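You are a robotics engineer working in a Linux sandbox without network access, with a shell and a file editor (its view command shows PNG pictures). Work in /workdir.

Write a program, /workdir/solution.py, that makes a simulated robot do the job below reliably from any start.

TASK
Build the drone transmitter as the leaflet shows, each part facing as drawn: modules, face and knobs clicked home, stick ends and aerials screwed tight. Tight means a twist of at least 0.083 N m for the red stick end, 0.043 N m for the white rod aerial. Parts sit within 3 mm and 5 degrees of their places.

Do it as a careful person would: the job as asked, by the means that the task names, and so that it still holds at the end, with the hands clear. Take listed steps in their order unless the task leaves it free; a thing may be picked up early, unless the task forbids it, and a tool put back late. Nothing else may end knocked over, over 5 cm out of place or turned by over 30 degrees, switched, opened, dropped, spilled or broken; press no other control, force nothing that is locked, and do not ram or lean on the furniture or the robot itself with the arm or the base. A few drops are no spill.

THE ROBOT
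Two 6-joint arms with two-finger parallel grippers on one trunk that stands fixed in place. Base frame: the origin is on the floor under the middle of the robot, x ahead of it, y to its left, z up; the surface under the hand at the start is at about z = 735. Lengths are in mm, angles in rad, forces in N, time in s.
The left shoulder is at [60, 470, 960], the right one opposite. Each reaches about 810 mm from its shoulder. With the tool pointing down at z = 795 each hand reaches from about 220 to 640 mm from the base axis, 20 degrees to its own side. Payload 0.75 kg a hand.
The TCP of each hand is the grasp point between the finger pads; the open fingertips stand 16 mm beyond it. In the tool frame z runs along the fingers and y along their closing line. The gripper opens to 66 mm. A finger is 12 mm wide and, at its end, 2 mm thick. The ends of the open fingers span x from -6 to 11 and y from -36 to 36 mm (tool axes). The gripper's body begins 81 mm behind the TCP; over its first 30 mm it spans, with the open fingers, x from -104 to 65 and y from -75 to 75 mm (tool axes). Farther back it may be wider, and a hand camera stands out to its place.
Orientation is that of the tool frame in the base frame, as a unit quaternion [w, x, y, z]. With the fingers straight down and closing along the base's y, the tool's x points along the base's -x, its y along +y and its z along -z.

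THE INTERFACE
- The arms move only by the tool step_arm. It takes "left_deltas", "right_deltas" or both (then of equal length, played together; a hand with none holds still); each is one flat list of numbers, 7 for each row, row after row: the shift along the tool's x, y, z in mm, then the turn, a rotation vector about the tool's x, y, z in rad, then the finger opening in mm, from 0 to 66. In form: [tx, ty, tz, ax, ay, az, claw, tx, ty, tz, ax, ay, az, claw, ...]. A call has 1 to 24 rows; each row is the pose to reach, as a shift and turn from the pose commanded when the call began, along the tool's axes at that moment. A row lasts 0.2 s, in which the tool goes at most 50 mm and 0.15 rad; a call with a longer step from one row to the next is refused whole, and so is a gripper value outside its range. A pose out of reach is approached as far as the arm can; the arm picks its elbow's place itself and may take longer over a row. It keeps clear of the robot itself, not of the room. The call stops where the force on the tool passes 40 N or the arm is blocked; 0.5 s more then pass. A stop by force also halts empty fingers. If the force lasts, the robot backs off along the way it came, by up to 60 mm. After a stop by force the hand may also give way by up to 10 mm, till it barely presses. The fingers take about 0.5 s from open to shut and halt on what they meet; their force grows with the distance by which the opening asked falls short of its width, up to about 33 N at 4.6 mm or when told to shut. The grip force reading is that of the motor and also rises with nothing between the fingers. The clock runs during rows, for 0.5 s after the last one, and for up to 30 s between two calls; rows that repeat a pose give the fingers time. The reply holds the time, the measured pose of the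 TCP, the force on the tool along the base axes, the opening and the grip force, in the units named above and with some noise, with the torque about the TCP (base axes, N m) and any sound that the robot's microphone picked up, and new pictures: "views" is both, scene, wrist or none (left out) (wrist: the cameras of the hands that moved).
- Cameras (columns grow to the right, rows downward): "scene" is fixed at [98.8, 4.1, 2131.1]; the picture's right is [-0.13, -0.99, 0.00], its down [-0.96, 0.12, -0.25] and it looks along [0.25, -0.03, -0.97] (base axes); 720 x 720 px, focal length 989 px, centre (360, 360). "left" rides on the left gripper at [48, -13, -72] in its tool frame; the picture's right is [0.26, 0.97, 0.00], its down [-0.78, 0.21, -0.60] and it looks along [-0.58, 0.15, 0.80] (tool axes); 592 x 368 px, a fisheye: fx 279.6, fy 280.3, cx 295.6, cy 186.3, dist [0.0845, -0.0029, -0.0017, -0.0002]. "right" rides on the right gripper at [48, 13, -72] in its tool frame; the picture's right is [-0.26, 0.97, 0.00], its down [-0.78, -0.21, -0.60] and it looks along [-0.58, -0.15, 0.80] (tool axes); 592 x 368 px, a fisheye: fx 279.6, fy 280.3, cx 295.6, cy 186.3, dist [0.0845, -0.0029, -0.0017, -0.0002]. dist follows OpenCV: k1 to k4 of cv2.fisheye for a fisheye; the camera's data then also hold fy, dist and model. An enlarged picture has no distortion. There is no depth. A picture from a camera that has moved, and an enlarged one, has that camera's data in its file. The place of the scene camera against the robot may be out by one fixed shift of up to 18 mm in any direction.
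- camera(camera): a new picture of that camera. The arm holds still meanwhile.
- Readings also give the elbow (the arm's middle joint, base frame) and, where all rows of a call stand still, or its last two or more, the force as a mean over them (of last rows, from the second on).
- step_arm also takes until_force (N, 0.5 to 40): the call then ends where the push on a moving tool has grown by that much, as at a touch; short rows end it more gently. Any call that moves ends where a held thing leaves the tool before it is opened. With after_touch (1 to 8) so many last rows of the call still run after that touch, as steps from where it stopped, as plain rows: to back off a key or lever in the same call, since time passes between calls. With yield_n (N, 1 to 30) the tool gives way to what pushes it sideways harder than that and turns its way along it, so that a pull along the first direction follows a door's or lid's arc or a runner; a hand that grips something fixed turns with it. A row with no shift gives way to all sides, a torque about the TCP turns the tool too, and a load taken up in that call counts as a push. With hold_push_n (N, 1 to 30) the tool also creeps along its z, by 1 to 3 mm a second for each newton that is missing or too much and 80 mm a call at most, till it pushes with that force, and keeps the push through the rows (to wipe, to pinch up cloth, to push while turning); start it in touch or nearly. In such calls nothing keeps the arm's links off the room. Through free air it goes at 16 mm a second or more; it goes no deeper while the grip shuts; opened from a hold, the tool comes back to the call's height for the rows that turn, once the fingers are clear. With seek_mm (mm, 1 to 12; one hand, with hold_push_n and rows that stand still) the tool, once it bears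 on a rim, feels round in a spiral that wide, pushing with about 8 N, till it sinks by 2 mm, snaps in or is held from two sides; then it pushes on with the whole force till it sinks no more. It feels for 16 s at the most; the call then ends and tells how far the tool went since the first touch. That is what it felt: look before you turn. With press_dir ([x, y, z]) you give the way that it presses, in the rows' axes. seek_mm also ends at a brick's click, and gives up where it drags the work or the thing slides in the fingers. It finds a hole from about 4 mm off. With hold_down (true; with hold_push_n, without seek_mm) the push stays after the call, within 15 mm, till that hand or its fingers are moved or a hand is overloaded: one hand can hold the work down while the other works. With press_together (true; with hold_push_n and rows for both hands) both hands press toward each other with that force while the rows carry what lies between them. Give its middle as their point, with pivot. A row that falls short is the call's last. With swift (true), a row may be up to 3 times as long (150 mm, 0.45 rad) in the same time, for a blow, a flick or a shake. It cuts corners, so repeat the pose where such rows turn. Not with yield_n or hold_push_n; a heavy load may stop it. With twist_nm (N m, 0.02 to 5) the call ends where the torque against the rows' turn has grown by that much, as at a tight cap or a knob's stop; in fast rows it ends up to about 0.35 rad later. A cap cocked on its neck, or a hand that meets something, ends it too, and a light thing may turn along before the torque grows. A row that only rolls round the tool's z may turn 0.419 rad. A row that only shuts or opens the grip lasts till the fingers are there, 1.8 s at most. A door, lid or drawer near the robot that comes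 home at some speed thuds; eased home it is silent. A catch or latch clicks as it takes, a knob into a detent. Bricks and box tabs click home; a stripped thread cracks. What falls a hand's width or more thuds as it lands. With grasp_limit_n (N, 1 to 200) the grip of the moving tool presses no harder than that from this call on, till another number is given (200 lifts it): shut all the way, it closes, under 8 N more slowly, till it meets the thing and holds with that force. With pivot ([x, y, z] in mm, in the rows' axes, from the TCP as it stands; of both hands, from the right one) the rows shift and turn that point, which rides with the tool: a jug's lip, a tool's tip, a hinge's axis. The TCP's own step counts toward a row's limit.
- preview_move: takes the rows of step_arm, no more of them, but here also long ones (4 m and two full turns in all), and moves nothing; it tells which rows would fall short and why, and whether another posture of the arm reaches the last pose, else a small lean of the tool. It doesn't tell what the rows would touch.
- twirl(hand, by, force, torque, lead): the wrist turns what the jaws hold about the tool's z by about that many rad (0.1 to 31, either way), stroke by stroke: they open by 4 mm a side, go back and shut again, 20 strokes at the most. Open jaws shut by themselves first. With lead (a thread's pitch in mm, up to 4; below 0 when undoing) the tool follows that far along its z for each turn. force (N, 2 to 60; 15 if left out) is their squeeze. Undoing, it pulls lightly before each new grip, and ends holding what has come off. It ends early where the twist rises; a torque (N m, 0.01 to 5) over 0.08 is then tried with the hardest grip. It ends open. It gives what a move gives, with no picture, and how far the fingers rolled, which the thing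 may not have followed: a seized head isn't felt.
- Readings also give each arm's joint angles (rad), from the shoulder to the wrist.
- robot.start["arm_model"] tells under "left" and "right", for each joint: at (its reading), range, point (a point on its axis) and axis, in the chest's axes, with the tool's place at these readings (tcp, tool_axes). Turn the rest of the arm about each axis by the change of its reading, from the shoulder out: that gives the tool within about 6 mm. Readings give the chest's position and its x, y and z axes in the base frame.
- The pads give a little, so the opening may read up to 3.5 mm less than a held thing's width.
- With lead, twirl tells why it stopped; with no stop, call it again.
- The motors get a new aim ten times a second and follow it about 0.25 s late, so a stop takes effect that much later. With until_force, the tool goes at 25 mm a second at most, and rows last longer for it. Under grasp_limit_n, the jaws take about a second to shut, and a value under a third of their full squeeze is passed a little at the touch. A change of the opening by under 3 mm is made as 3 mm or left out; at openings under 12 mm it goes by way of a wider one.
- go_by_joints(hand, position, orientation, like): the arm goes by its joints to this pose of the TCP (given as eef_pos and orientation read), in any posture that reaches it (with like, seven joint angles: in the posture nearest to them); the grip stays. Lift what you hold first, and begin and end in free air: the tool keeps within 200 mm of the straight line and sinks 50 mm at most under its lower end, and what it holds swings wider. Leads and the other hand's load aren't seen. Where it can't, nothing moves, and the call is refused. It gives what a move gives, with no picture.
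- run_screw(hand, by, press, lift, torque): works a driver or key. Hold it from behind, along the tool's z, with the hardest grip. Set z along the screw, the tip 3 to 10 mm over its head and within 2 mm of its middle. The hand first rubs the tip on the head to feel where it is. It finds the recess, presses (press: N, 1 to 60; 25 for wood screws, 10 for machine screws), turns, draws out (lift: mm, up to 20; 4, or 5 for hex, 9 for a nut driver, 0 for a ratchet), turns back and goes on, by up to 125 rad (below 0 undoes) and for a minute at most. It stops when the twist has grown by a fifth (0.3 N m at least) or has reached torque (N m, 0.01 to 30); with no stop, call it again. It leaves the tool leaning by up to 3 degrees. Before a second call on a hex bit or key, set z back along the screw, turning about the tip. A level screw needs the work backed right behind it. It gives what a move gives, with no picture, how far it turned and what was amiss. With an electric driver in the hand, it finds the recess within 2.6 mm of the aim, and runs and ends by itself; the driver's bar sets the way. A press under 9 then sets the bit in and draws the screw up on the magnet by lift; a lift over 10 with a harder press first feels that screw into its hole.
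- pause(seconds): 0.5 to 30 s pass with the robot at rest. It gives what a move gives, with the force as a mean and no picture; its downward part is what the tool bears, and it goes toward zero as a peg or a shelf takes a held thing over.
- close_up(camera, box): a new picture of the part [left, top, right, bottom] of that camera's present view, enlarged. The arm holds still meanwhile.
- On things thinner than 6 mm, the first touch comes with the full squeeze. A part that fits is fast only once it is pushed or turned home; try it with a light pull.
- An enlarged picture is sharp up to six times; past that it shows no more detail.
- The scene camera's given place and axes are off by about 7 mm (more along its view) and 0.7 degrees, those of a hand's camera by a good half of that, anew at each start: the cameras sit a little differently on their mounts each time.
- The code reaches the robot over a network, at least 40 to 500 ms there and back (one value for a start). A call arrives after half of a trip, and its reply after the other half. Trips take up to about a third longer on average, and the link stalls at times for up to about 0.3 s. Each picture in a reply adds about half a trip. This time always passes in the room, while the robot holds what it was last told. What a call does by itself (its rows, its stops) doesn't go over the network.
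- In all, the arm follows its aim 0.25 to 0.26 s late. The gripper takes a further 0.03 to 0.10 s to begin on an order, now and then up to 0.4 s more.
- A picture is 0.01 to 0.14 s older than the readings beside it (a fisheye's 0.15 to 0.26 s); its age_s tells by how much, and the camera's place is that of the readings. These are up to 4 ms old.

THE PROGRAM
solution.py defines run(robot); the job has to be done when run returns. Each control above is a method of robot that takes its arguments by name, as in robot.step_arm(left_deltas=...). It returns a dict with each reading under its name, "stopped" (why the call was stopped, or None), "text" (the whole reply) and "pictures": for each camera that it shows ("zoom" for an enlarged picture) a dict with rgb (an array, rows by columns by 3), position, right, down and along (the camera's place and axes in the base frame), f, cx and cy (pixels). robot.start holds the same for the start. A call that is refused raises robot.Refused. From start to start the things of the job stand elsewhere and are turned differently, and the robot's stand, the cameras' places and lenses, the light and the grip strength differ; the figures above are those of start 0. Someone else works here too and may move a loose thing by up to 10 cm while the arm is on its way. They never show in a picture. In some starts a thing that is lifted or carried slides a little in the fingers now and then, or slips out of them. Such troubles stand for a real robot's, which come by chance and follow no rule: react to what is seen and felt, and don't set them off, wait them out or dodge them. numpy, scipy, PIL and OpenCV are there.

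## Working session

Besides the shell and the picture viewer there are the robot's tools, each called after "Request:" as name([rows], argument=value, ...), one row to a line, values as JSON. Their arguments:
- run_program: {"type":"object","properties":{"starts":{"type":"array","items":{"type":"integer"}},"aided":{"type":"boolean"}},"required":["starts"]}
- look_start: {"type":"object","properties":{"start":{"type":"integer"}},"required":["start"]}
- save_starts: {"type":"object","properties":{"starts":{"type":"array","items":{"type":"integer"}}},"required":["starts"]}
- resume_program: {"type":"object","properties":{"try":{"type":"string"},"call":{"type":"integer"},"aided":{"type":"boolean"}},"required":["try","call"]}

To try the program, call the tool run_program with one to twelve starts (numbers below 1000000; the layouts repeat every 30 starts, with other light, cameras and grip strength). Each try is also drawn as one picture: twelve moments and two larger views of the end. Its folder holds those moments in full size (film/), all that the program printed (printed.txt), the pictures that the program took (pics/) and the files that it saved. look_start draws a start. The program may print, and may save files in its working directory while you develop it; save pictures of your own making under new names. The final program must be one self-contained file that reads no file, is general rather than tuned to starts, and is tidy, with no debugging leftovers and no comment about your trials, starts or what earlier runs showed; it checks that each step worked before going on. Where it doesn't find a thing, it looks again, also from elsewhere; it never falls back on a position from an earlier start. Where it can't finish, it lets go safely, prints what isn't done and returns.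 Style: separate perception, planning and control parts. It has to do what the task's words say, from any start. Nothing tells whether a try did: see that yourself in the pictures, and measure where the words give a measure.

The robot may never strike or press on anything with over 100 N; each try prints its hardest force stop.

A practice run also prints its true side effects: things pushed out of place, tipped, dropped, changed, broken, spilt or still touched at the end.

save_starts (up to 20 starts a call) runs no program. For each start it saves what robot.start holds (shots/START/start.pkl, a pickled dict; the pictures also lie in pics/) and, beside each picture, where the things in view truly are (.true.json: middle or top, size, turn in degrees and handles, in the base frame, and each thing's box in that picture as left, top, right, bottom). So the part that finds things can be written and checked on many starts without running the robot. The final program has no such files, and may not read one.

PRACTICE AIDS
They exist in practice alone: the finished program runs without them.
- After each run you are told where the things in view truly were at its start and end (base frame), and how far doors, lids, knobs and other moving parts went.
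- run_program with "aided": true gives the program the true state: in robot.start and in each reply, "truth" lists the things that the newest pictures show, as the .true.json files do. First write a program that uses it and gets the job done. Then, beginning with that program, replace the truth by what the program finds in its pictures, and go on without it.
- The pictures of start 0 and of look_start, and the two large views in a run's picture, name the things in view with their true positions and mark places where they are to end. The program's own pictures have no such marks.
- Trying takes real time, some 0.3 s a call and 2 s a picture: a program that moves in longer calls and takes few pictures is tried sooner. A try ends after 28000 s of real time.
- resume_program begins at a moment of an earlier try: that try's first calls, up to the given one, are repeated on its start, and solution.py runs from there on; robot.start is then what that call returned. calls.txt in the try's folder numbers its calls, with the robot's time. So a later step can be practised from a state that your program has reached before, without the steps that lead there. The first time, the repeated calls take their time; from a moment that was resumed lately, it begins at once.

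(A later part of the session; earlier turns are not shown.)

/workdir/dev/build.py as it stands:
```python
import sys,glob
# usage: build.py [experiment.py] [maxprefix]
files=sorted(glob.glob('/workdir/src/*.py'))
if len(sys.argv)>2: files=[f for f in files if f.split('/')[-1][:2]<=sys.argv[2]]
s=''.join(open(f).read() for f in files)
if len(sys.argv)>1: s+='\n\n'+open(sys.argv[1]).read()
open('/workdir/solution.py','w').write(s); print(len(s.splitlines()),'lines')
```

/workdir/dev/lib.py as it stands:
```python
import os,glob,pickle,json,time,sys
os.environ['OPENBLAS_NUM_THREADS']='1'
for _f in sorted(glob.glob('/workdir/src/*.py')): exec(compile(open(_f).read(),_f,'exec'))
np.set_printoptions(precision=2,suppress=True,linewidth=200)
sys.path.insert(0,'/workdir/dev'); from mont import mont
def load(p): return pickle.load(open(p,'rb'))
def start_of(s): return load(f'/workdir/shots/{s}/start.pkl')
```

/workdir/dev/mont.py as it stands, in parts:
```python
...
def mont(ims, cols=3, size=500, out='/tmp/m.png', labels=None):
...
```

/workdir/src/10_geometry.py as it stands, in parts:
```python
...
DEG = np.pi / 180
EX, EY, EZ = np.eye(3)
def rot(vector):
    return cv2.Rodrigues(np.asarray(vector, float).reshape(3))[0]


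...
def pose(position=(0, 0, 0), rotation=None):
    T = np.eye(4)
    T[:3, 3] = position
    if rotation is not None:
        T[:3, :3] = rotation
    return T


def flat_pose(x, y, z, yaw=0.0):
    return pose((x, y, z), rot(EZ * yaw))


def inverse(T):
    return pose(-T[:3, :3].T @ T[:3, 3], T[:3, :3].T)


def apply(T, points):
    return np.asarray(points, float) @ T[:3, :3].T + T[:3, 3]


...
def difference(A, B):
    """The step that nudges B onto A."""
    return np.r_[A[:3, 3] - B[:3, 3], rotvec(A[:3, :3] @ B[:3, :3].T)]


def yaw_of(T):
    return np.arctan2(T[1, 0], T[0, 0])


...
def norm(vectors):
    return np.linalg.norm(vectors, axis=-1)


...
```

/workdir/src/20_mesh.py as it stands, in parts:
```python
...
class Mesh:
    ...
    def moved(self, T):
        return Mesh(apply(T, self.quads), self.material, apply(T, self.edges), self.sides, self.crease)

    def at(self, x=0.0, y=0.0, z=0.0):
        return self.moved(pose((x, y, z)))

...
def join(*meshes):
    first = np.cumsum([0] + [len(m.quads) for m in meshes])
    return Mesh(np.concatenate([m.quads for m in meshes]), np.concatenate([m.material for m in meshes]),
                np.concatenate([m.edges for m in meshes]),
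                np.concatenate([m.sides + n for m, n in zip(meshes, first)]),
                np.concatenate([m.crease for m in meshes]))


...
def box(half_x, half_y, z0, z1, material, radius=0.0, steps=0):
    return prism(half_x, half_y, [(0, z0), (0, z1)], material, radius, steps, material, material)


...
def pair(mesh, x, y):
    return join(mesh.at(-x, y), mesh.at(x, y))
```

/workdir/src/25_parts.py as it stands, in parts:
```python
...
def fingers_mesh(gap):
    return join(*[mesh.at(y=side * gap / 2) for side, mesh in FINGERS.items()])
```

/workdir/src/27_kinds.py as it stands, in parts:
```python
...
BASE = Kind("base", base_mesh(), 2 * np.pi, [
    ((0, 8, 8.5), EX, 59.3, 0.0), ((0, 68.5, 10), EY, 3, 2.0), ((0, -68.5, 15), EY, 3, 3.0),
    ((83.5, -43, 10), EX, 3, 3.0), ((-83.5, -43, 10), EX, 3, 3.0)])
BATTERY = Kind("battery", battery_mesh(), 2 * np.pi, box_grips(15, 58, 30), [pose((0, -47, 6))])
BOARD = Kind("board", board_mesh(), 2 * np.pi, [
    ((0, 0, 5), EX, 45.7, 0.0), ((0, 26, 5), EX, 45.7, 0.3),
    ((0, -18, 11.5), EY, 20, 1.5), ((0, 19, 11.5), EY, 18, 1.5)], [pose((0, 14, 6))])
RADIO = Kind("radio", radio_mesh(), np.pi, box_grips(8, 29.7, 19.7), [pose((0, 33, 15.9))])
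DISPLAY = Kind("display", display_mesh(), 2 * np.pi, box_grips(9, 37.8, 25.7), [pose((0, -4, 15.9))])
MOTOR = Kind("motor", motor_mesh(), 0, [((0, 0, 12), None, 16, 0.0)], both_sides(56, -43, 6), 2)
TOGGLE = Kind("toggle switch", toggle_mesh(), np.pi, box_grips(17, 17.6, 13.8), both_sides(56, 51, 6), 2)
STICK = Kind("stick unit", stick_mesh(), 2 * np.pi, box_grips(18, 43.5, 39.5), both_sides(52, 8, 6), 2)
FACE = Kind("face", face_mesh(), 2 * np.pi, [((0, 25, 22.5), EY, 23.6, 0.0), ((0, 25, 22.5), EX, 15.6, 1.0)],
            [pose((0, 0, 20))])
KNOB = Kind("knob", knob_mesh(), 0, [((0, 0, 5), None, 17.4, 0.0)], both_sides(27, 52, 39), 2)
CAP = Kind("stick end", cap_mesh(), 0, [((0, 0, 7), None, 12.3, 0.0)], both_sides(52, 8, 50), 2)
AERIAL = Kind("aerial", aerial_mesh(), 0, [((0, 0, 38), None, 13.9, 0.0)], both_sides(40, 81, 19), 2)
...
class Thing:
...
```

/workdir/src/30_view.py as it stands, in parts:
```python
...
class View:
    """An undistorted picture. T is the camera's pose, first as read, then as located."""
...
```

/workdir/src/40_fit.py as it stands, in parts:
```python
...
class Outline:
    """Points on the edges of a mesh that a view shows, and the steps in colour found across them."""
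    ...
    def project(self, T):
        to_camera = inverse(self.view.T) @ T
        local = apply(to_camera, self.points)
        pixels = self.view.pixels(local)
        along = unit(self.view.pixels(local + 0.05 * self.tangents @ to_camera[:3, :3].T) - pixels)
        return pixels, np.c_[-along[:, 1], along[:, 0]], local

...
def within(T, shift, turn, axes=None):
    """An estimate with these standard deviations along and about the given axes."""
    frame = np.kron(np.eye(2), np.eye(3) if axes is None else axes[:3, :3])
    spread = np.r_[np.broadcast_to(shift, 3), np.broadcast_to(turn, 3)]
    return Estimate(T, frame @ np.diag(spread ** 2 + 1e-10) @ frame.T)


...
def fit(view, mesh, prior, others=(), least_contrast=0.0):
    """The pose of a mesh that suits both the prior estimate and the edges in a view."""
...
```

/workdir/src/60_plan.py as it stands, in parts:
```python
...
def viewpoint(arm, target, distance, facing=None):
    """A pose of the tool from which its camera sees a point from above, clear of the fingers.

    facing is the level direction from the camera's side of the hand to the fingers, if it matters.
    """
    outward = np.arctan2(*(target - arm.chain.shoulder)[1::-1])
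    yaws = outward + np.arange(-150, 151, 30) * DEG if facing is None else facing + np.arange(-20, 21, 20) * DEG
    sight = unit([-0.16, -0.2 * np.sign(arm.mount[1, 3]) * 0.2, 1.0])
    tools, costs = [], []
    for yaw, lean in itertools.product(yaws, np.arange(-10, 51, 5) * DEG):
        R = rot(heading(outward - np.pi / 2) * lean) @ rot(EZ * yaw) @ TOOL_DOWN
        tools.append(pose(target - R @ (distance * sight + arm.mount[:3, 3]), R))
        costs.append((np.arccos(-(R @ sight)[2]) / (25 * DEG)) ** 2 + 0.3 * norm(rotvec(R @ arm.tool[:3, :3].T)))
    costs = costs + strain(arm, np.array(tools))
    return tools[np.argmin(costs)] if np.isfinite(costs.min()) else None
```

View /tmp/m.png

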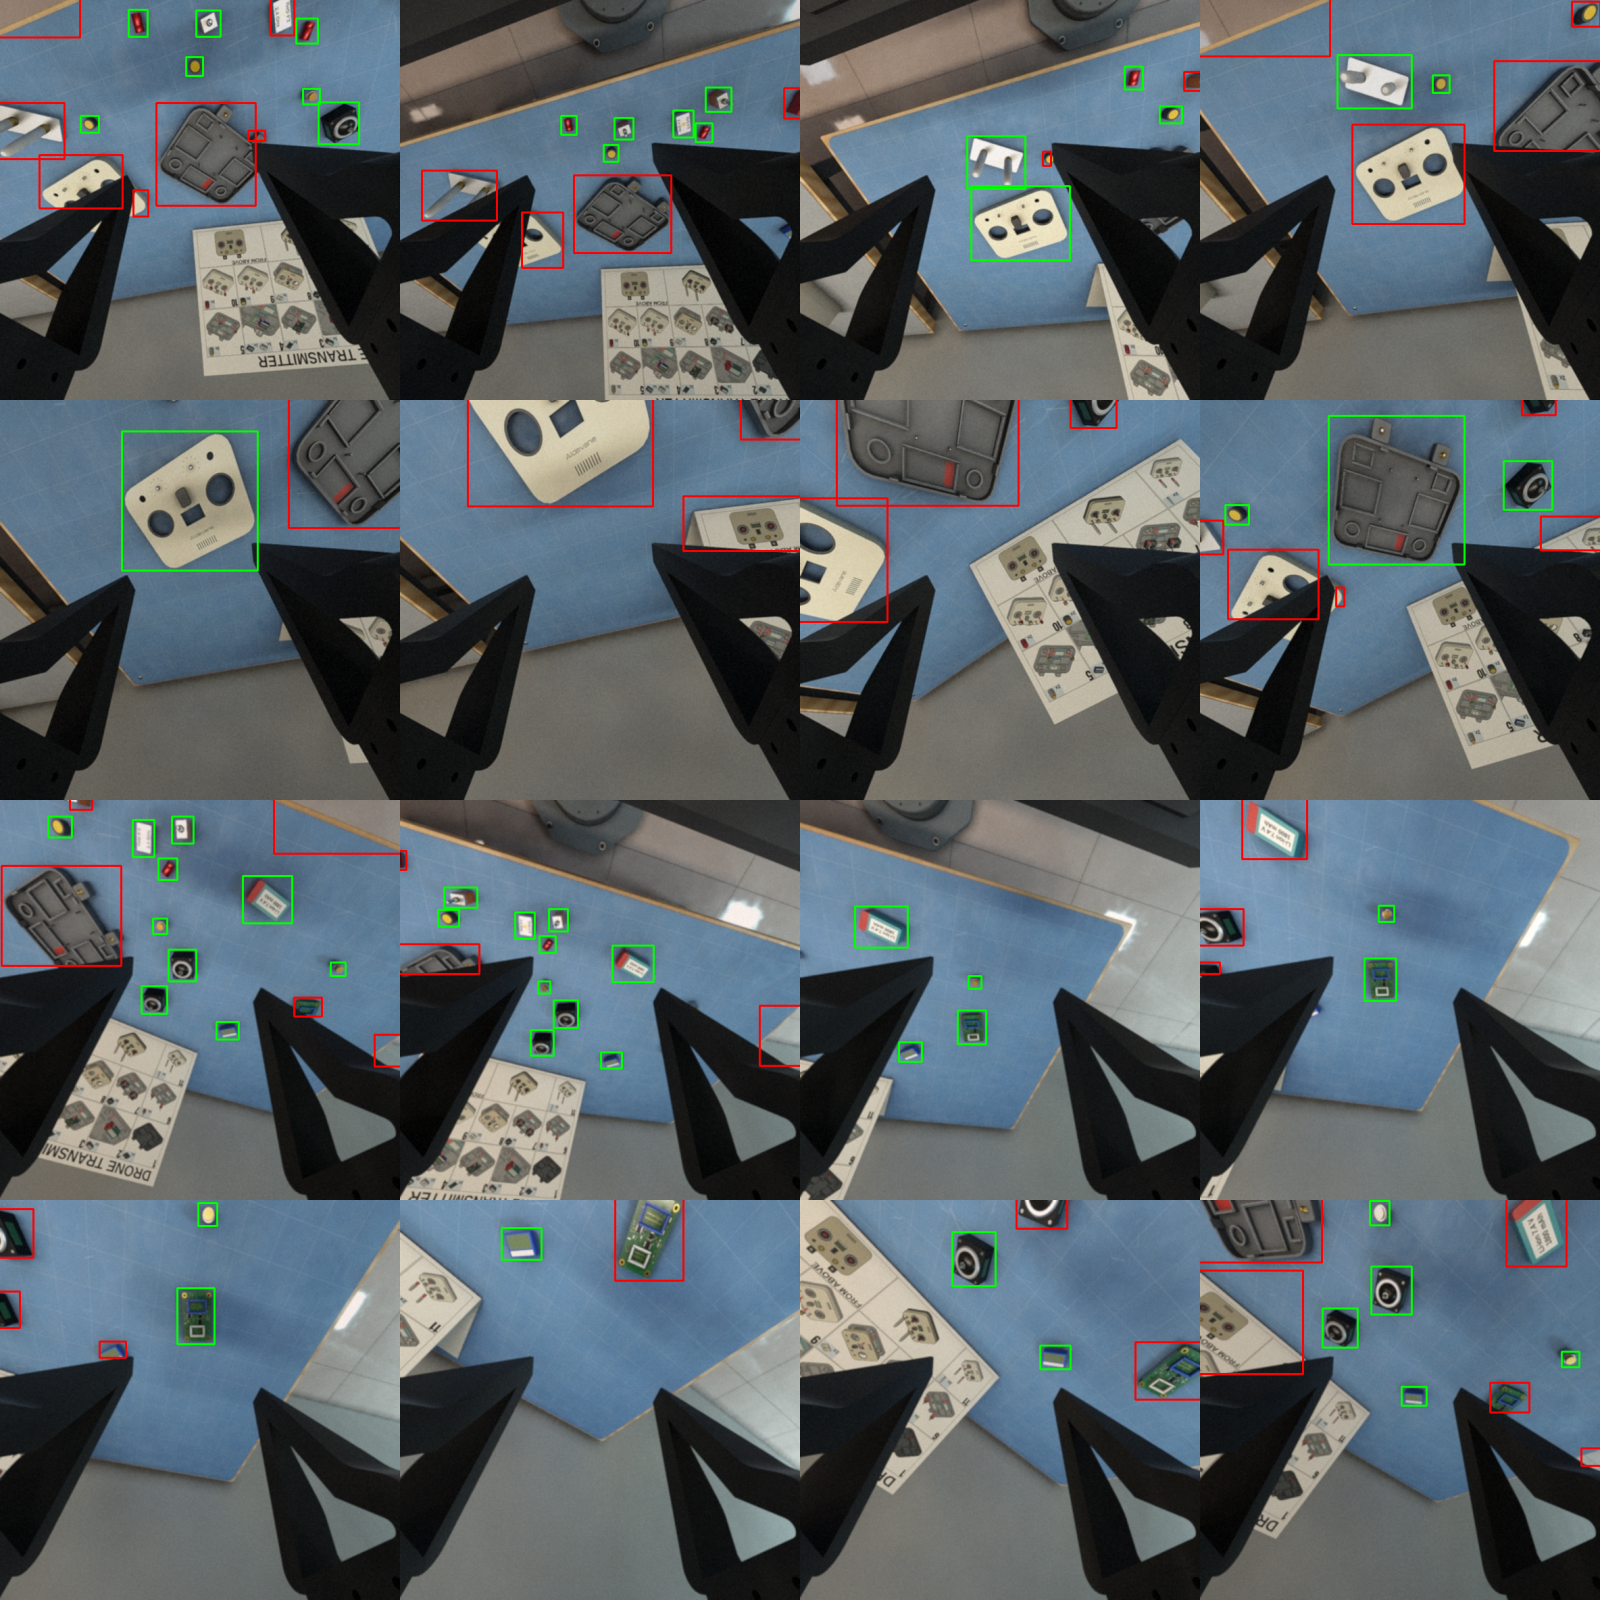

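```bash
cd /workdir; sed -i 's/sight = unit(\[-0.16, -0.2 \* np.sign(arm.mount\[1, 3\]) \* 0.2, 1.0\])/sight = unit([-0.26, -0.07 * np.sign(arm.mount[1, 3]), 0.96])/' src/60_plan.py; sed -i 's/for x,y in .*/for x,y in ((460,120),(320,120),(320,380),(460,380),(600,380),(600,120)):/' dev/exp_survey.py; python3 dev/build.py dev/exp_survey.py
```

```text
1218 lines
```

Request:
run_program(starts=[2,4,6,9,13])

```text
start 2: the program ran to its end; ended at 54 s after 76 calls; force stops 0; side effects: none; picture: runs/010_start2/film.png
truly, at the start (base frame, mm): grey transmitter base middle [568.0, 11.0, 749.0], turned -164.0 degrees; green transmitter board middle [373.0, 8.0, 743.0], turned 26.0 degrees; teal transmitter battery middle [387.0, 337.0, 747.0], turned 101.0 degrees; control stick unit middle [673.0, 218.0, 762.0], turned 141.0 degrees; orange toggle switch unit middle [538.0, 261.0, 761.0], turned 128.0 degrees; silver vibration motor middle [365.0, -73.0, 748.0], turned -4.0 degrees; control stick unit middle [527.0, 412.0, 762.0], turned 71.0 degrees; orange toggle switch unit middle [280.0, 146.0, 761.0], turned 9.0 degrees; silver vibration motor middle [477.0, 137.0, 748.0], turned 170.0 degrees; blue display module middle [359.0, 257.0, 744.0], turned 145.0 degrees; silver radio module middle [304.0, 375.0, 744.0], turned -33.0 degrees; cream transmitter face middle [604.0, -230.0, 751.0], turned 6.0 degrees; red stick end middle [380.0, -152.0, 741.0], turned 170.0 degrees; yellow-topped knob middle [319.0, -78.0, 742.0], turned 107.0 degrees; white rod aerial middle [445.0, -321.0, 793.0], turned -95.0 degrees; red stick end middle [436.0, -74.0, 741.0], turned -106.0 degrees
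truly, at the end (base frame, mm): grey transmitter base middle [568.0, 11.0, 749.0], turned -164.0 degrees; green transmitter board middle [373.0, 8.0, 743.0], turned 26.0 degrees; teal transmitter battery middle [387.0, 337.0, 747.0], turned 101.0 degrees; control stick unit middle [673.0, 218.0, 762.0], turned 141.0 degrees; orange toggle switch unit middle [538.0, 261.0, 761.0], turned 128.0 degrees; silver vibration motor middle [365.0, -73.0, 748.0], turned -4.0 degrees; control stick unit middle [527.0, 412.0, 762.0], turned 71.0 degrees; orange toggle switch unit middle [280.0, 146.0, 761.0], turned 9.0 degrees; silver vibration motor middle [477.0, 137.0, 748.0], turned 170.0 degrees; blue display module middle [359.0, 257.0, 744.0], turned 145.0 degrees; silver radio module middle [304.0, 375.0, 744.0], turned -33.0 degrees; cream transmitter face middle [604.0, -230.0, 751.0], turned 6.0 degrees; red stick end middle [380.0, -152.0, 741.0], turned 170.0 degrees; yellow-topped knob middle [319.0, -78.0, 742.0], turned 107.0 degrees; white rod aerial middle [445.0, -321.0, 793.0], turned -95.0 degrees; red stick end middle [436.0, -74.0, 741.0], turned -106.0 degrees

start 4: the program ran to its end; ended at 66 s after 75 calls; force stops 0; side effects: none; picture: runs/010_start4/film.png
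truly, at the start (base frame, mm): grey transmitter base middle [521.0, -138.0, 749.0], turned -88.0 degrees; green transmitter board middle [481.0, 14.0, 743.0], turned -88.0 degrees; teal transmitter battery middle [385.0, 137.0, 747.0], turned -104.0 degrees; control stick unit middle [390.0, -20.0, 762.0], turned 12.0 degrees; orange toggle switch unit middle [504.0, 206.0, 761.0], turned -60.0 degrees; silver vibration motor middle [620.0, 44.0, 748.0], turned 115.0 degrees; control stick unit middle [305.0, 139.0, 762.0], turned -28.0 degrees; orange toggle switch unit middle [318.0, -54.0, 761.0], turned -77.0 degrees; silver vibration motor middle [372.0, -112.0, 748.0], turned -168.0 degrees; blue display module middle [326.0, 245.0, 744.0], turned -122.0 degrees; silver radio module middle [573.0, 59.0, 744.0], turned -56.0 degrees; cream transmitter face middle [492.0, -362.0, 751.0], turned -111.0 degrees; red stick end middle [447.0, 102.0, 741.0], turned -55.0 degrees; yellow-topped knob middle [244.0, -35.0, 742.0], turned -152.0 degrees; white rod aerial middle [299.0, -393.0, 793.0], turned -113.0 degrees; red stick end middle [371.0, -533.0, 741.0], turned -37.0 degrees
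truly, at the end (base frame, mm): grey transmitter base middle [521.0, -138.0, 749.0], turned -88.0 degrees; green transmitter board middle [481.0, 14.0, 743.0], turned -88.0 degrees; teal transmitter battery middle [385.0, 137.0, 747.0], turned -104.0 degrees; control stick unit middle [390.0, -20.0, 762.0], turned 12.0 degrees; orange toggle switch unit middle [504.0, 206.0, 761.0], turned -60.0 degrees; silver vibration motor middle [620.0, 44.0, 748.0], turned 115.0 degrees; control stick unit middle [305.0, 139.0, 762.0], turned -28.0 degrees; orange toggle switch unit middle [318.0, -54.0, 761.0], turned -77.0 degrees; silver vibration motor middle [372.0, -112.0, 748.0], turned -168.0 degrees; blue display module middle [326.0, 245.0, 744.0], turned -122.0 degrees; silver radio module middle [573.0, 59.0, 744.0], turned -56.0 degrees; cream transmitter face middle [492.0, -362.0, 751.0], turned -111.0 degrees; red stick end middle [447.0, 102.0, 741.0], turned -55.0 degrees; yellow-topped knob middle [244.0, -35.0, 742.0], turned -152.0 degrees; white rod aerial middle [299.0, -393.0, 793.0], turned -113.0 degrees; red stick end middle [371.0, -533.0, 741.0], turned -37.0 degrees

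start 6: the program ran to its end; ended at 57 s after 81 calls; force stops 0; side effects: none; picture: runs/010_start6/film.png
truly, at the start (base frame, mm): grey transmitter base middle [472.0, -120.0, 749.0], turned 80.0 degrees; green transmitter board middle [502.0, 53.0, 743.0], turned 91.0 degrees; teal transmitter battery middle [331.0, -90.0, 747.0], turned -139.0 degrees; control stick unit middle [600.0, 277.0, 762.0], turned 43.0 degrees; orange toggle switch unit middle [452.0, 347.0, 761.0], turned 21.0 degrees; silver vibration motor middle [285.0, 46.0, 748.0], turned 14.0 degrees; control stick unit middle [335.0, -14.0, 762.0], turned 175.0 degrees; orange toggle switch unit middle [565.0, 4.0, 761.0], turned 101.0 degrees; silver vibration motor middle [581.0, 82.0, 748.0], turned -115.0 degrees; blue display module middle [456.0, 149.0, 744.0], turned 54.0 degrees; silver radio module middle [399.0, 240.0, 744.0], turned 146.0 degrees; cream transmitter face middle [551.0, -457.0, 751.0], turned 95.0 degrees; red stick end middle [437.0, 70.0, 741.0], turned -124.0 degrees; yellow-topped knob middle [642.0, -106.0, 742.0], turned 68.0 degrees; white rod aerial middle [373.0, -333.0, 793.0], turned -125.0 degrees; red stick end middle [338.0, 41.0, 741.0], turned -78.0 degrees
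truly, at the end (base frame, mm): grey transmitter base middle [472.0, -120.0, 749.0], turned 80.0 degrees; green transmitter board middle [502.0, 53.0, 743.0], turned 91.0 degrees; teal transmitter battery middle [331.0, -90.0, 747.0], turned -139.0 degrees; control stick unit middle [600.0, 277.0, 762.0], turned 43.0 degrees; orange toggle switch unit middle [452.0, 347.0, 761.0], turned 21.0 degrees; silver vibration motor middle [285.0, 46.0, 748.0], turned 14.0 degrees; control stick unit middle [335.0, -14.0, 762.0], turned 175.0 degrees; orange toggle switch unit middle [565.0, 4.0, 761.0], turned 101.0 degrees; silver vibration motor middle [581.0, 82.0, 748.0], turned -115.0 degrees; blue display module middle [456.0, 149.0, 744.0], turned 54.0 degrees; silver radio module middle [399.0, 240.0, 744.0], turned 146.0 degrees; cream transmitter face middle [551.0, -457.0, 751.0], turned 95.0 degrees; red stick end middle [437.0, 70.0, 741.0], turned -124.0 degrees; yellow-topped knob middle [642.0, -106.0, 742.0], turned 68.0 degrees; white rod aerial middle [373.0, -333.0, 793.0], turned -125.0 degrees; red stick end middle [338.0, 41.0, 741.0], turned -78.0 degrees

start 9: the program ran to its end; ended at 46 s after 77 calls; force stops 0; side effects: none; picture: runs/010_start9/film.png
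truly, at the start (base frame, mm): grey transmitter base middle [493.0, -79.0, 749.0], turned 23.0 degrees; green transmitter board middle [541.0, 237.0, 743.0], turned 46.0 degrees; teal transmitter battery middle [336.0, -65.0, 747.0], turned 137.0 degrees; control stick unit middle [312.0, 229.0, 762.0], turned -171.0 degrees; orange toggle switch unit middle [574.0, 119.0, 761.0], turned -27.0 degrees; silver vibration motor middle [411.0, 312.0, 748.0], turned 111.0 degrees; control stick unit middle [425.0, 138.0, 762.0], turned -38.0 degrees; orange toggle switch unit middle [493.0, 307.0, 761.0], turned 113.0 degrees; silver vibration motor middle [528.0, 109.0, 748.0], turned 75.0 degrees; blue display module middle [311.0, 119.0, 744.0], turned -139.0 degrees; silver radio module middle [620.0, 124.0, 744.0], turned -46.0 degrees; cream transmitter face middle [444.0, -474.0, 751.0], turned -180.0 degrees; red stick end middle [426.0, -250.0, 741.0], turned 177.0 degrees; yellow-topped knob middle [348.0, 62.0, 742.0], turned -38.0 degrees; white rod aerial middle [364.0, -304.0, 793.0], turned -107.0 degrees; red stick end middle [271.0, -67.0, 741.0], turned 56.0 degrees
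truly, at the end (base frame, mm): grey transmitter base middle [493.0, -79.0, 749.0], turned 23.0 degrees; green transmitter board middle [541.0, 237.0, 743.0], turned 46.0 degrees; teal transmitter battery middle [336.0, -65.0, 747.0], turned 137.0 degrees; control stick unit middle [312.0, 229.0, 762.0], turned -171.0 degrees; orange toggle switch unit middle [574.0, 119.0, 761.0], turned -27.0 degrees; silver vibration motor middle [411.0, 312.0, 748.0], turned 111.0 degrees; control stick unit middle [425.0, 138.0, 762.0], turned -38.0 degrees; orange toggle switch unit middle [493.0, 307.0, 761.0], turned 113.0 degrees; silver vibration motor middle [528.0, 109.0, 748.0], turned 75.0 degrees; blue display module middle [311.0, 119.0, 744.0], turned -139.0 degrees; silver radio module middle [620.0, 124.0, 744.0], turned -46.0 degrees; cream transmitter face middle [444.0, -474.0, 751.0], turned -180.0 degrees; red stick end middle [426.0, -250.0, 741.0], turned 177.0 degrees; yellow-topped knob middle [348.0, 62.0, 742.0], turned -38.0 degrees; white rod aerial middle [364.0, -304.0, 793.0], turned -107.0 degrees; red stick end middle [271.0, -67.0, 741.0], turned 56.0 degrees

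start 13: the program ran to its end; ended at 54 s after 70 calls; force stops 0; side effects: none; picture: runs/010_start13/film.png
truly, at the start (base frame, mm): grey transmitter base middle [467.0, -116.0, 749.0], turned -94.0 degrees; green transmitter board middle [283.0, -139.0, 743.0], turned 67.0 degrees; teal transmitter battery middle [476.0, 206.0, 747.0], turned 36.0 degrees; control stick unit middle [415.0, 78.0, 762.0], turned -13.0 degrees; orange toggle switch unit middle [343.0, -13.0, 761.0], turned -5.0 degrees; silver vibration motor middle [548.0, 62.0, 748.0], turned -177.0 degrees; control stick unit middle [296.0, 93.0, 762.0], turned -172.0 degrees; orange toggle switch unit middle [303.0, -19.0, 761.0], turned 149.0 degrees; silver vibration motor middle [315.0, 193.0, 748.0], turned 152.0 degrees; blue display module middle [628.0, -55.0, 744.0], turned -162.0 degrees; silver radio module middle [477.0, 94.0, 744.0], turned 16.0 degrees; cream transmitter face middle [534.0, -374.0, 751.0], turned -179.0 degrees; red stick end middle [246.0, -69.0, 741.0], turned 105.0 degrees; yellow-topped knob middle [467.0, -254.0, 742.0], turned -31.0 degrees; white rod aerial middle [391.0, -453.0, 793.0], turned -95.0 degrees; red stick end middle [339.0, -231.0, 741.0], turned -106.0 degrees
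truly, at the end (base frame, mm): grey transmitter base middle [467.0, -116.0, 749.0], turned -94.0 degrees; green transmitter board middle [283.0, -139.0, 743.0], turned 67.0 degrees; teal transmitter battery middle [476.0, 206.0, 747.0], turned 36.0 degrees; control stick unit middle [415.0, 78.0, 762.0], turned -13.0 degrees; orange toggle switch unit middle [343.0, -13.0, 761.0], turned -5.0 degrees; silver vibration motor middle [548.0, 62.0, 748.0], turned -177.0 degrees; control stick unit middle [296.0, 93.0, 762.0], turned -172.0 degrees; orange toggle switch unit middle [303.0, -19.0, 761.0], turned 149.0 degrees; silver vibration motor middle [315.0, 193.0, 748.0], turned 152.0 degrees; blue display module middle [628.0, -55.0, 744.0], turned -162.0 degrees; silver radio module middle [477.0, 94.0, 744.0], turned 16.0 degrees; cream transmitter face middle [534.0, -374.0, 751.0], turned -179.0 degrees; red stick end middle [246.0, -69.0, 741.0], turned 105.0 degrees; yellow-topped knob middle [467.0, -254.0, 742.0], turned -31.0 degrees; white rod aerial middle [391.0, -453.0, 793.0], turned -95.0 degrees; red stick end middle [339.0, -231.0, 741.0], turned -106.0 degrees
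```

```bash
cd /workdir; cat >> dev/lib.py <<'E'
def V(e):
    v=View(dict(rgb=e['rgb'],f=e['f'],cx=e['c'][0]+.5,cy=e['c'][1]+.5,position=e['T'][:3,3],right=e['T'][:3,0],down=e['T'][:3,1],along=e['T'][:3,2])); v.hand=fingers_mesh(e['gap']).moved(inverse(e['mount'])); return v
TN={'base':BASE,'face':FACE,'battery':BATTERY,'board':BOARD,'display':DISPLAY,'radio':RADIO,'motor':MOTOR,'toggle':TOGGLE,'stick unit':STICK,'knob':KNOB,'stick end':CAP,'aerial':AERIAL}
def truth_things(s):
    out=[]
    for t in json.load(open(glob.glob(f'/workdir/shots/{s%30}/pics/*scene.true.json')[0]))['things']:
        k=[v for n,v in TN.items() if n in t['name']][0]; c=t['centre']; T=flat_pose(c[0],c[1],735,t['yaw']*DEG)
        if k is BASE: T=T@pose((0,-10.5,0))
        if k is AERIAL: T[2,3]=745
        if k is CAP: T=T@pose((0,0,6.3),rot(-EY*np.pi/2))@pose((0,0,-9))
        out.append(Thing(k,T))
    return out
def draw(v,mesh,T,size=400,pad=0.15,others=(),im=None):
    o=Outline(v,mesh,T,others,count=1200)
    px=o.project(T)[0]
    if len(px)==0: return cv2.resize(v.rgb,(size,size))
    lo,hi=px.min(0),px.max(0); c=(lo+hi)/2; r=(hi-lo).max()*(0.5+pad); s=size/2/r
    im=cv2.warpAffine(v.rgb,np.array([[s,0,size/2-s*c[0]],[0,s,size/2-s*c[1]]]),(size,size),flags=cv2.INTER_CUBIC)
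    im=(255*(im/255.)**0.8).astype(np.uint8)
    for p in (px-c)*s+size/2: cv2.circle(im,(int(p[0]*16),int(p[1]*16)),10,(255,0,255),-1,cv2.LINE_AA,4)
    return im
E
cat > dev/prep2.py <<'E'
exec(open('/workdir/dev/lib.py').read())
Z=[]
for d in sorted(glob.glob('runs/009_*')+glob.glob('runs/010_*')):
    s=int(d.split('start')[1]); L=load(d+'/log.pkl'); st={e['side']:e['stand'] for e in L if e['kind']=='cal'}
    print(s,[ (h,difference(T,np.eye(4)).round(3).tolist()) for h,T in st.items()],[e['located'] for e in L if e['kind']=='wide'].count(False),open(d+'/log.txt').read().count('mount True'))
    tr=truth_things(s); S=st['right']
    zs=[e for e in L if e['kind']=='zoom']
    for e in zs:
        m=e['blob']['middle']; D=[norm((apply(S,t.middle)-m)[:2]) for t in tr]; i=int(np.argmin(D))
        ok=D[i]<(70 if tr[i].kind is AERIAL else 28 if tr[i].kind.radius<50 else 45) and not(tr[i].kind is AERIAL and e['blob']['area']<1200)
        e['start']=s; e['name']=tr[i].kind.name if ok else None; e['truth']=S@tr[i].T if ok else None; Z.append(e)
pickle.dump(Z,open('dev/zooms.pkl','wb'))
import collections; print(collections.Counter(e['name'] for e in Z))
u=[e for e in Z if e['name'] in(None,'aerial')]
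mont([e['rgb'] for e in u],10,190,labels=['%d %d'%(e['start'],e['blob']['area']) for e in u])
E
python3 dev/prep2.py
```

```text
1 [('right', [4.897, 0.493, 1.15, -0.001, 0.001, 0.009]), ('left', [8.873, 0.06, -1.442, -0.001, -0.005, 0.007])] 0 2
13 [('right', [10.249, -2.364, -0.087, -0.0, 0.0, -0.005]), ('left', [5.115, 0.942, -1.229, 0.002, 0.001, -0.003])] 0 2
2 [('right', [4.755, -0.547, -2.547, -0.002, -0.004, 0.01]), ('left', [-3.878, 0.428, -1.973, 0.002, 0.0, -0.009])] 0 2
4 [('right', [5.883, -0.189, -0.364, 0.0, -0.001, -0.0]), ('left', [12.325, 1.874, 1.377, -0.002, 0.002, 0.011])] 0 2
6 [('right', [9.668, -0.452, -0.179, 0.001, -0.0, -0.01]), ('left', [12.226, -0.743, 2.023, -0.002, 0.001, 0.001])] 0 2
9 [('right', [-7.972, 1.417, -0.407, -0.0, 0.003, 0.006]), ('left', [-10.6, -2.508, -4.176, 0.003, 0.001, -0.014])] 0 2
Counter({'motor': 47, 'toggle switch': 39, 'stick end': 35, 'stick unit': 33, 'radio': 21, 'display': 21, None: 19, 'knob': 19, 'battery': 17, 'board': 15, 'aerial': 9, 'face': 7, 'base': 6})
```

View /tmp/m.png

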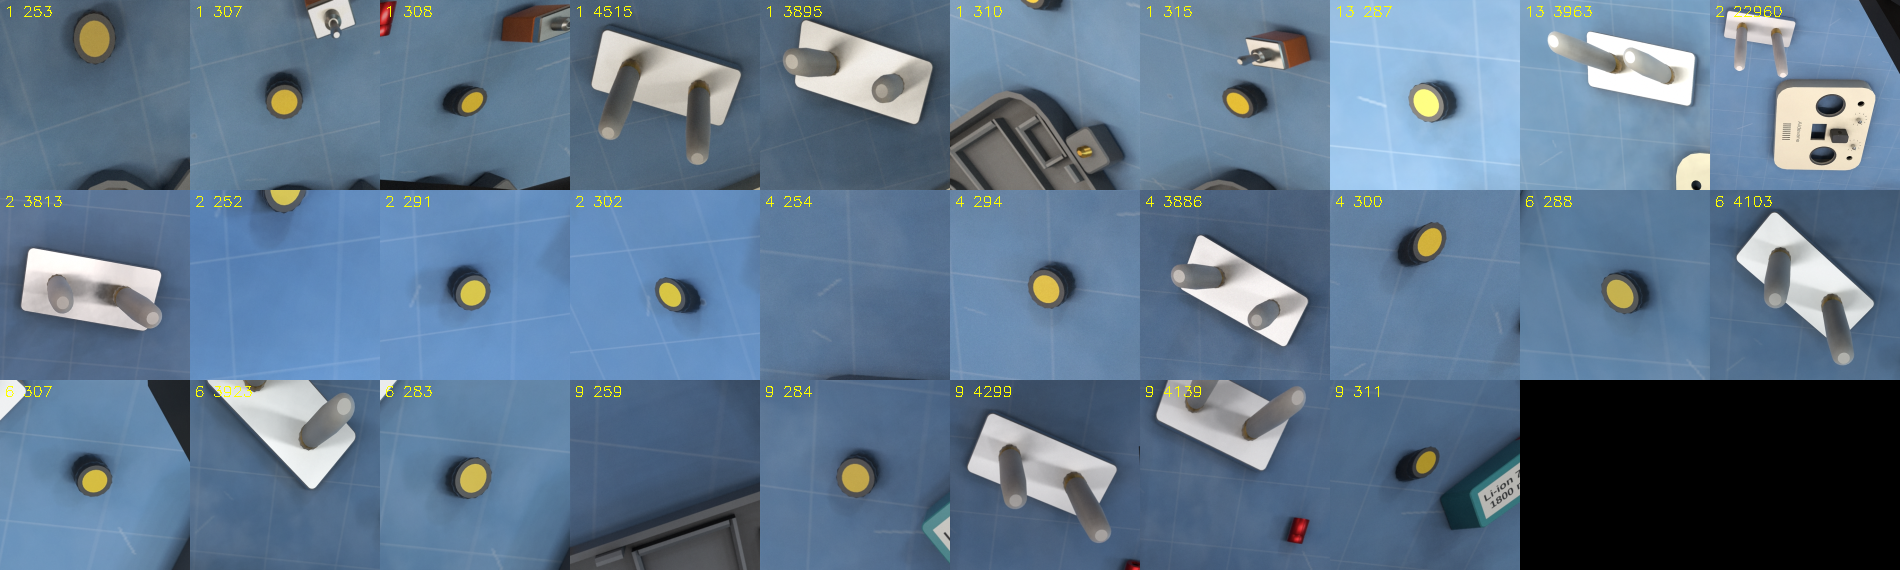

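```bash
cd /workdir; cat > /tmp/t.py <<'E'
exec(open('/workdir/dev/lib.py').read())
Z=load('dev/zooms.pkl')
H=[e for e in Z if e['name']=='aerial']
def hm(a,b,h,d,r=4): return join(box(a,b,0,h,'white',r,3),pair(AERIAL.mesh,d,0).at(z=10))
ims=[]; P=[]
for e in H:
    v=V(e); best=None
    for yaw in np.arange(0,180,15)*DEG:
      for sg in (1,):
        T=flat_pose(*e['truth'][:2,3],735,yaw)
        for sg in (1,-1):
            f=fit(v,hm(45,20,10,24),within(T@pose((24*sg,0,0)),(3,3,.1),(1e-3,1e-3,.1)))
            if best is None or f.support>best.support: best=f
    P.append(best.T); print(e['start'],'%.2f'%best.support,yaw_of(best.T)/DEG,(inverse(best.T)@e['truth'])[:3,3])
p=np.array([45,20,10,24,4.])
def sc(p): return np.mean([fit(V_,hm(*p),within(T,(1,1,.1),(1e-3,1e-3,.02))).support for V_,T in zip(VS,P)])
VS=[V(e) for e in H]
for it in range(2):
  for i in range(5):
    c=[p+np.eye(5)[i]*d for d in (np.arange(-4,4.1,1) if it==0 else (-1,-.5,0,.5,1))]; c=[x for x in c if x[4]>0]; s=[sc(x) for x in c]; p=c[int(np.argmax(s))]; print(p,max(s))
mont([draw(v,hm(*p),fit(v,hm(*p),within(T,(1,1,.1),(1e-3,1e-3,.02))).T) for v,T in list(zip(VS,P))[:4]],4,400)
E
python3 /tmp/t.py
```

```text
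1 0.34 59.02505880432882 [-19.28  -0.3   11.23]
1 0.40 58.910302538353086 [27.43 -0.61 11.26]
13 0.33 82.54166786978479 [-27.01  -3.54   9.99]
2 0.40 85.48221523150711 [26.74  0.94  9.98]
4 0.42 66.83264391411309 [22.36 -0.21  9.84]
6 0.38 55.125115621191235 [19.21 -3.57  9.42]
6 0.41 54.870664884923244 [19.86 -5.15  9.4 ]
9 0.34 73.35213421191548 [22.45 10.39  8.63]
9 0.36 73.32155334477017 [24.    8.36  8.64]
[46. 20. 10. 24.  4.] 0.44211349758735646
[46. 20. 10. 24.  4.] 0.44211349758735646
[46. 20. 10. 24.  4.] 0.44211349758735646
[46. 20. 10. 24.  4.] 0.44211349758735646
[46. 20. 10. 24.  4.] 0.44211349758735646
[46. 20. 10. 24.  4.] 0.44211349758735646
[46.  19.5 10.  24.   4. ] 0.5828779700207364
[46.  19.5  9.  24.   4. ] 0.5891161834493559
[46.  19.5  9.  24.   4. ] 0.5891161834493559
[46.  19.5  9.  24.   3.5] 0.5939417793129463
```

View /tmp/m.png

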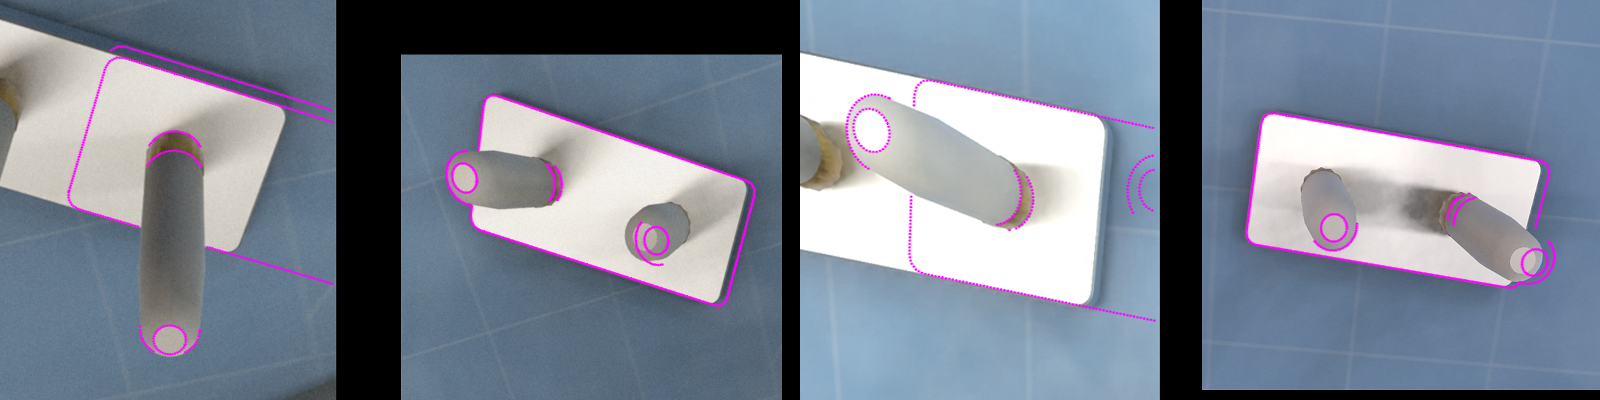

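```bash
cd /workdir && ls && wc -l src/* && cat src/00_head.py src/10_geometry.py
```

```text
dev
pics
runs
shots
solution.py
src
start0
   16 src/00_head.py
   82 src/10_geometry.py
  150 src/15_kinematics.py
  135 src/20_mesh.py
  126 src/25_parts.py
   77 src/27_kinds.py
   95 src/30_view.py
   80 src/35_grid.py
  165 src/40_fit.py
   75 src/45_scene.py
   38 src/60_plan.py
  155 src/70_arm.py
 1194 total
"""Builds the drone transmitter of the leaflet with two soft arms.

Sections: geometry, shapes of the parts, perception, planning, control, the job.
Lengths are in mm, angles in rad. A pose is a 4 x 4 matrix.
"""
import itertools
from dataclasses import dataclass, field
from functools import cached_property

import cv2
import numpy as np
from scipy.spatial import ConvexHull
from scipy.spatial.transform import Rotation

cv2.setNumThreads(1)


# =============================================================================
# Geometry
# =============================================================================

DEG = np.pi / 180
EX, EY, EZ = np.eye(3)


def rot(vector):
    return cv2.Rodrigues(np.asarray(vector, float).reshape(3))[0]


def rotvec(matrix):
    return Rotation.from_matrix(matrix[:3, :3]).as_rotvec()


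def pose(position=(0, 0, 0), rotation=None):
    T = np.eye(4)
    T[:3, 3] = position
    if rotation is not None:
        T[:3, :3] = rotation
    return T


def flat_pose(x, y, z, yaw=0.0):
    return pose((x, y, z), rot(EZ * yaw))


def inverse(T):
    return pose(-T[:3, :3].T @ T[:3, 3], T[:3, :3].T)


def apply(T, points):
    return np.asarray(points, float) @ T[:3, :3].T + T[:3, 3]


def shifted(T, shift):
    """T moved along the axes of the frame that it is given in."""
    return pose(T[:3, 3] + shift, T[:3, :3])


def nudged(T, step):
    """T moved by step[:3] and turned about its own origin by step[3:], in the outer axes."""
    return pose(T[:3, 3] + step[:3], rot(step[3:]) @ T[:3, :3])


def difference(A, B):
    """The step that nudges B onto A."""
    return np.r_[A[:3, 3] - B[:3, 3], rotvec(A[:3, :3] @ B[:3, :3].T)]


def yaw_of(T):
    return np.arctan2(T[1, 0], T[0, 0])


def wrap(angle, period=2 * np.pi):
    return (angle + period / 2) % period - period / 2


def norm(vectors):
    return np.linalg.norm(vectors, axis=-1)


def unit(vectors):
    vectors = np.asarray(vectors, float)
    return vectors / np.maximum(norm(vectors), 1e-12)[..., None]


def heading(angle):
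    return np.array([np.cos(angle), np.sin(angle), 0.0])


def turn_between(a, b):
    """The shortest rotation vector that takes the unit vector a to b."""
    axis = np.cross(a, b)
    return unit(axis) * np.arctan2(norm(axis), a @ b)


def tukey(residual, limit):
    return np.clip(1 - (residual / limit) ** 2, 0, None) ** 2
```

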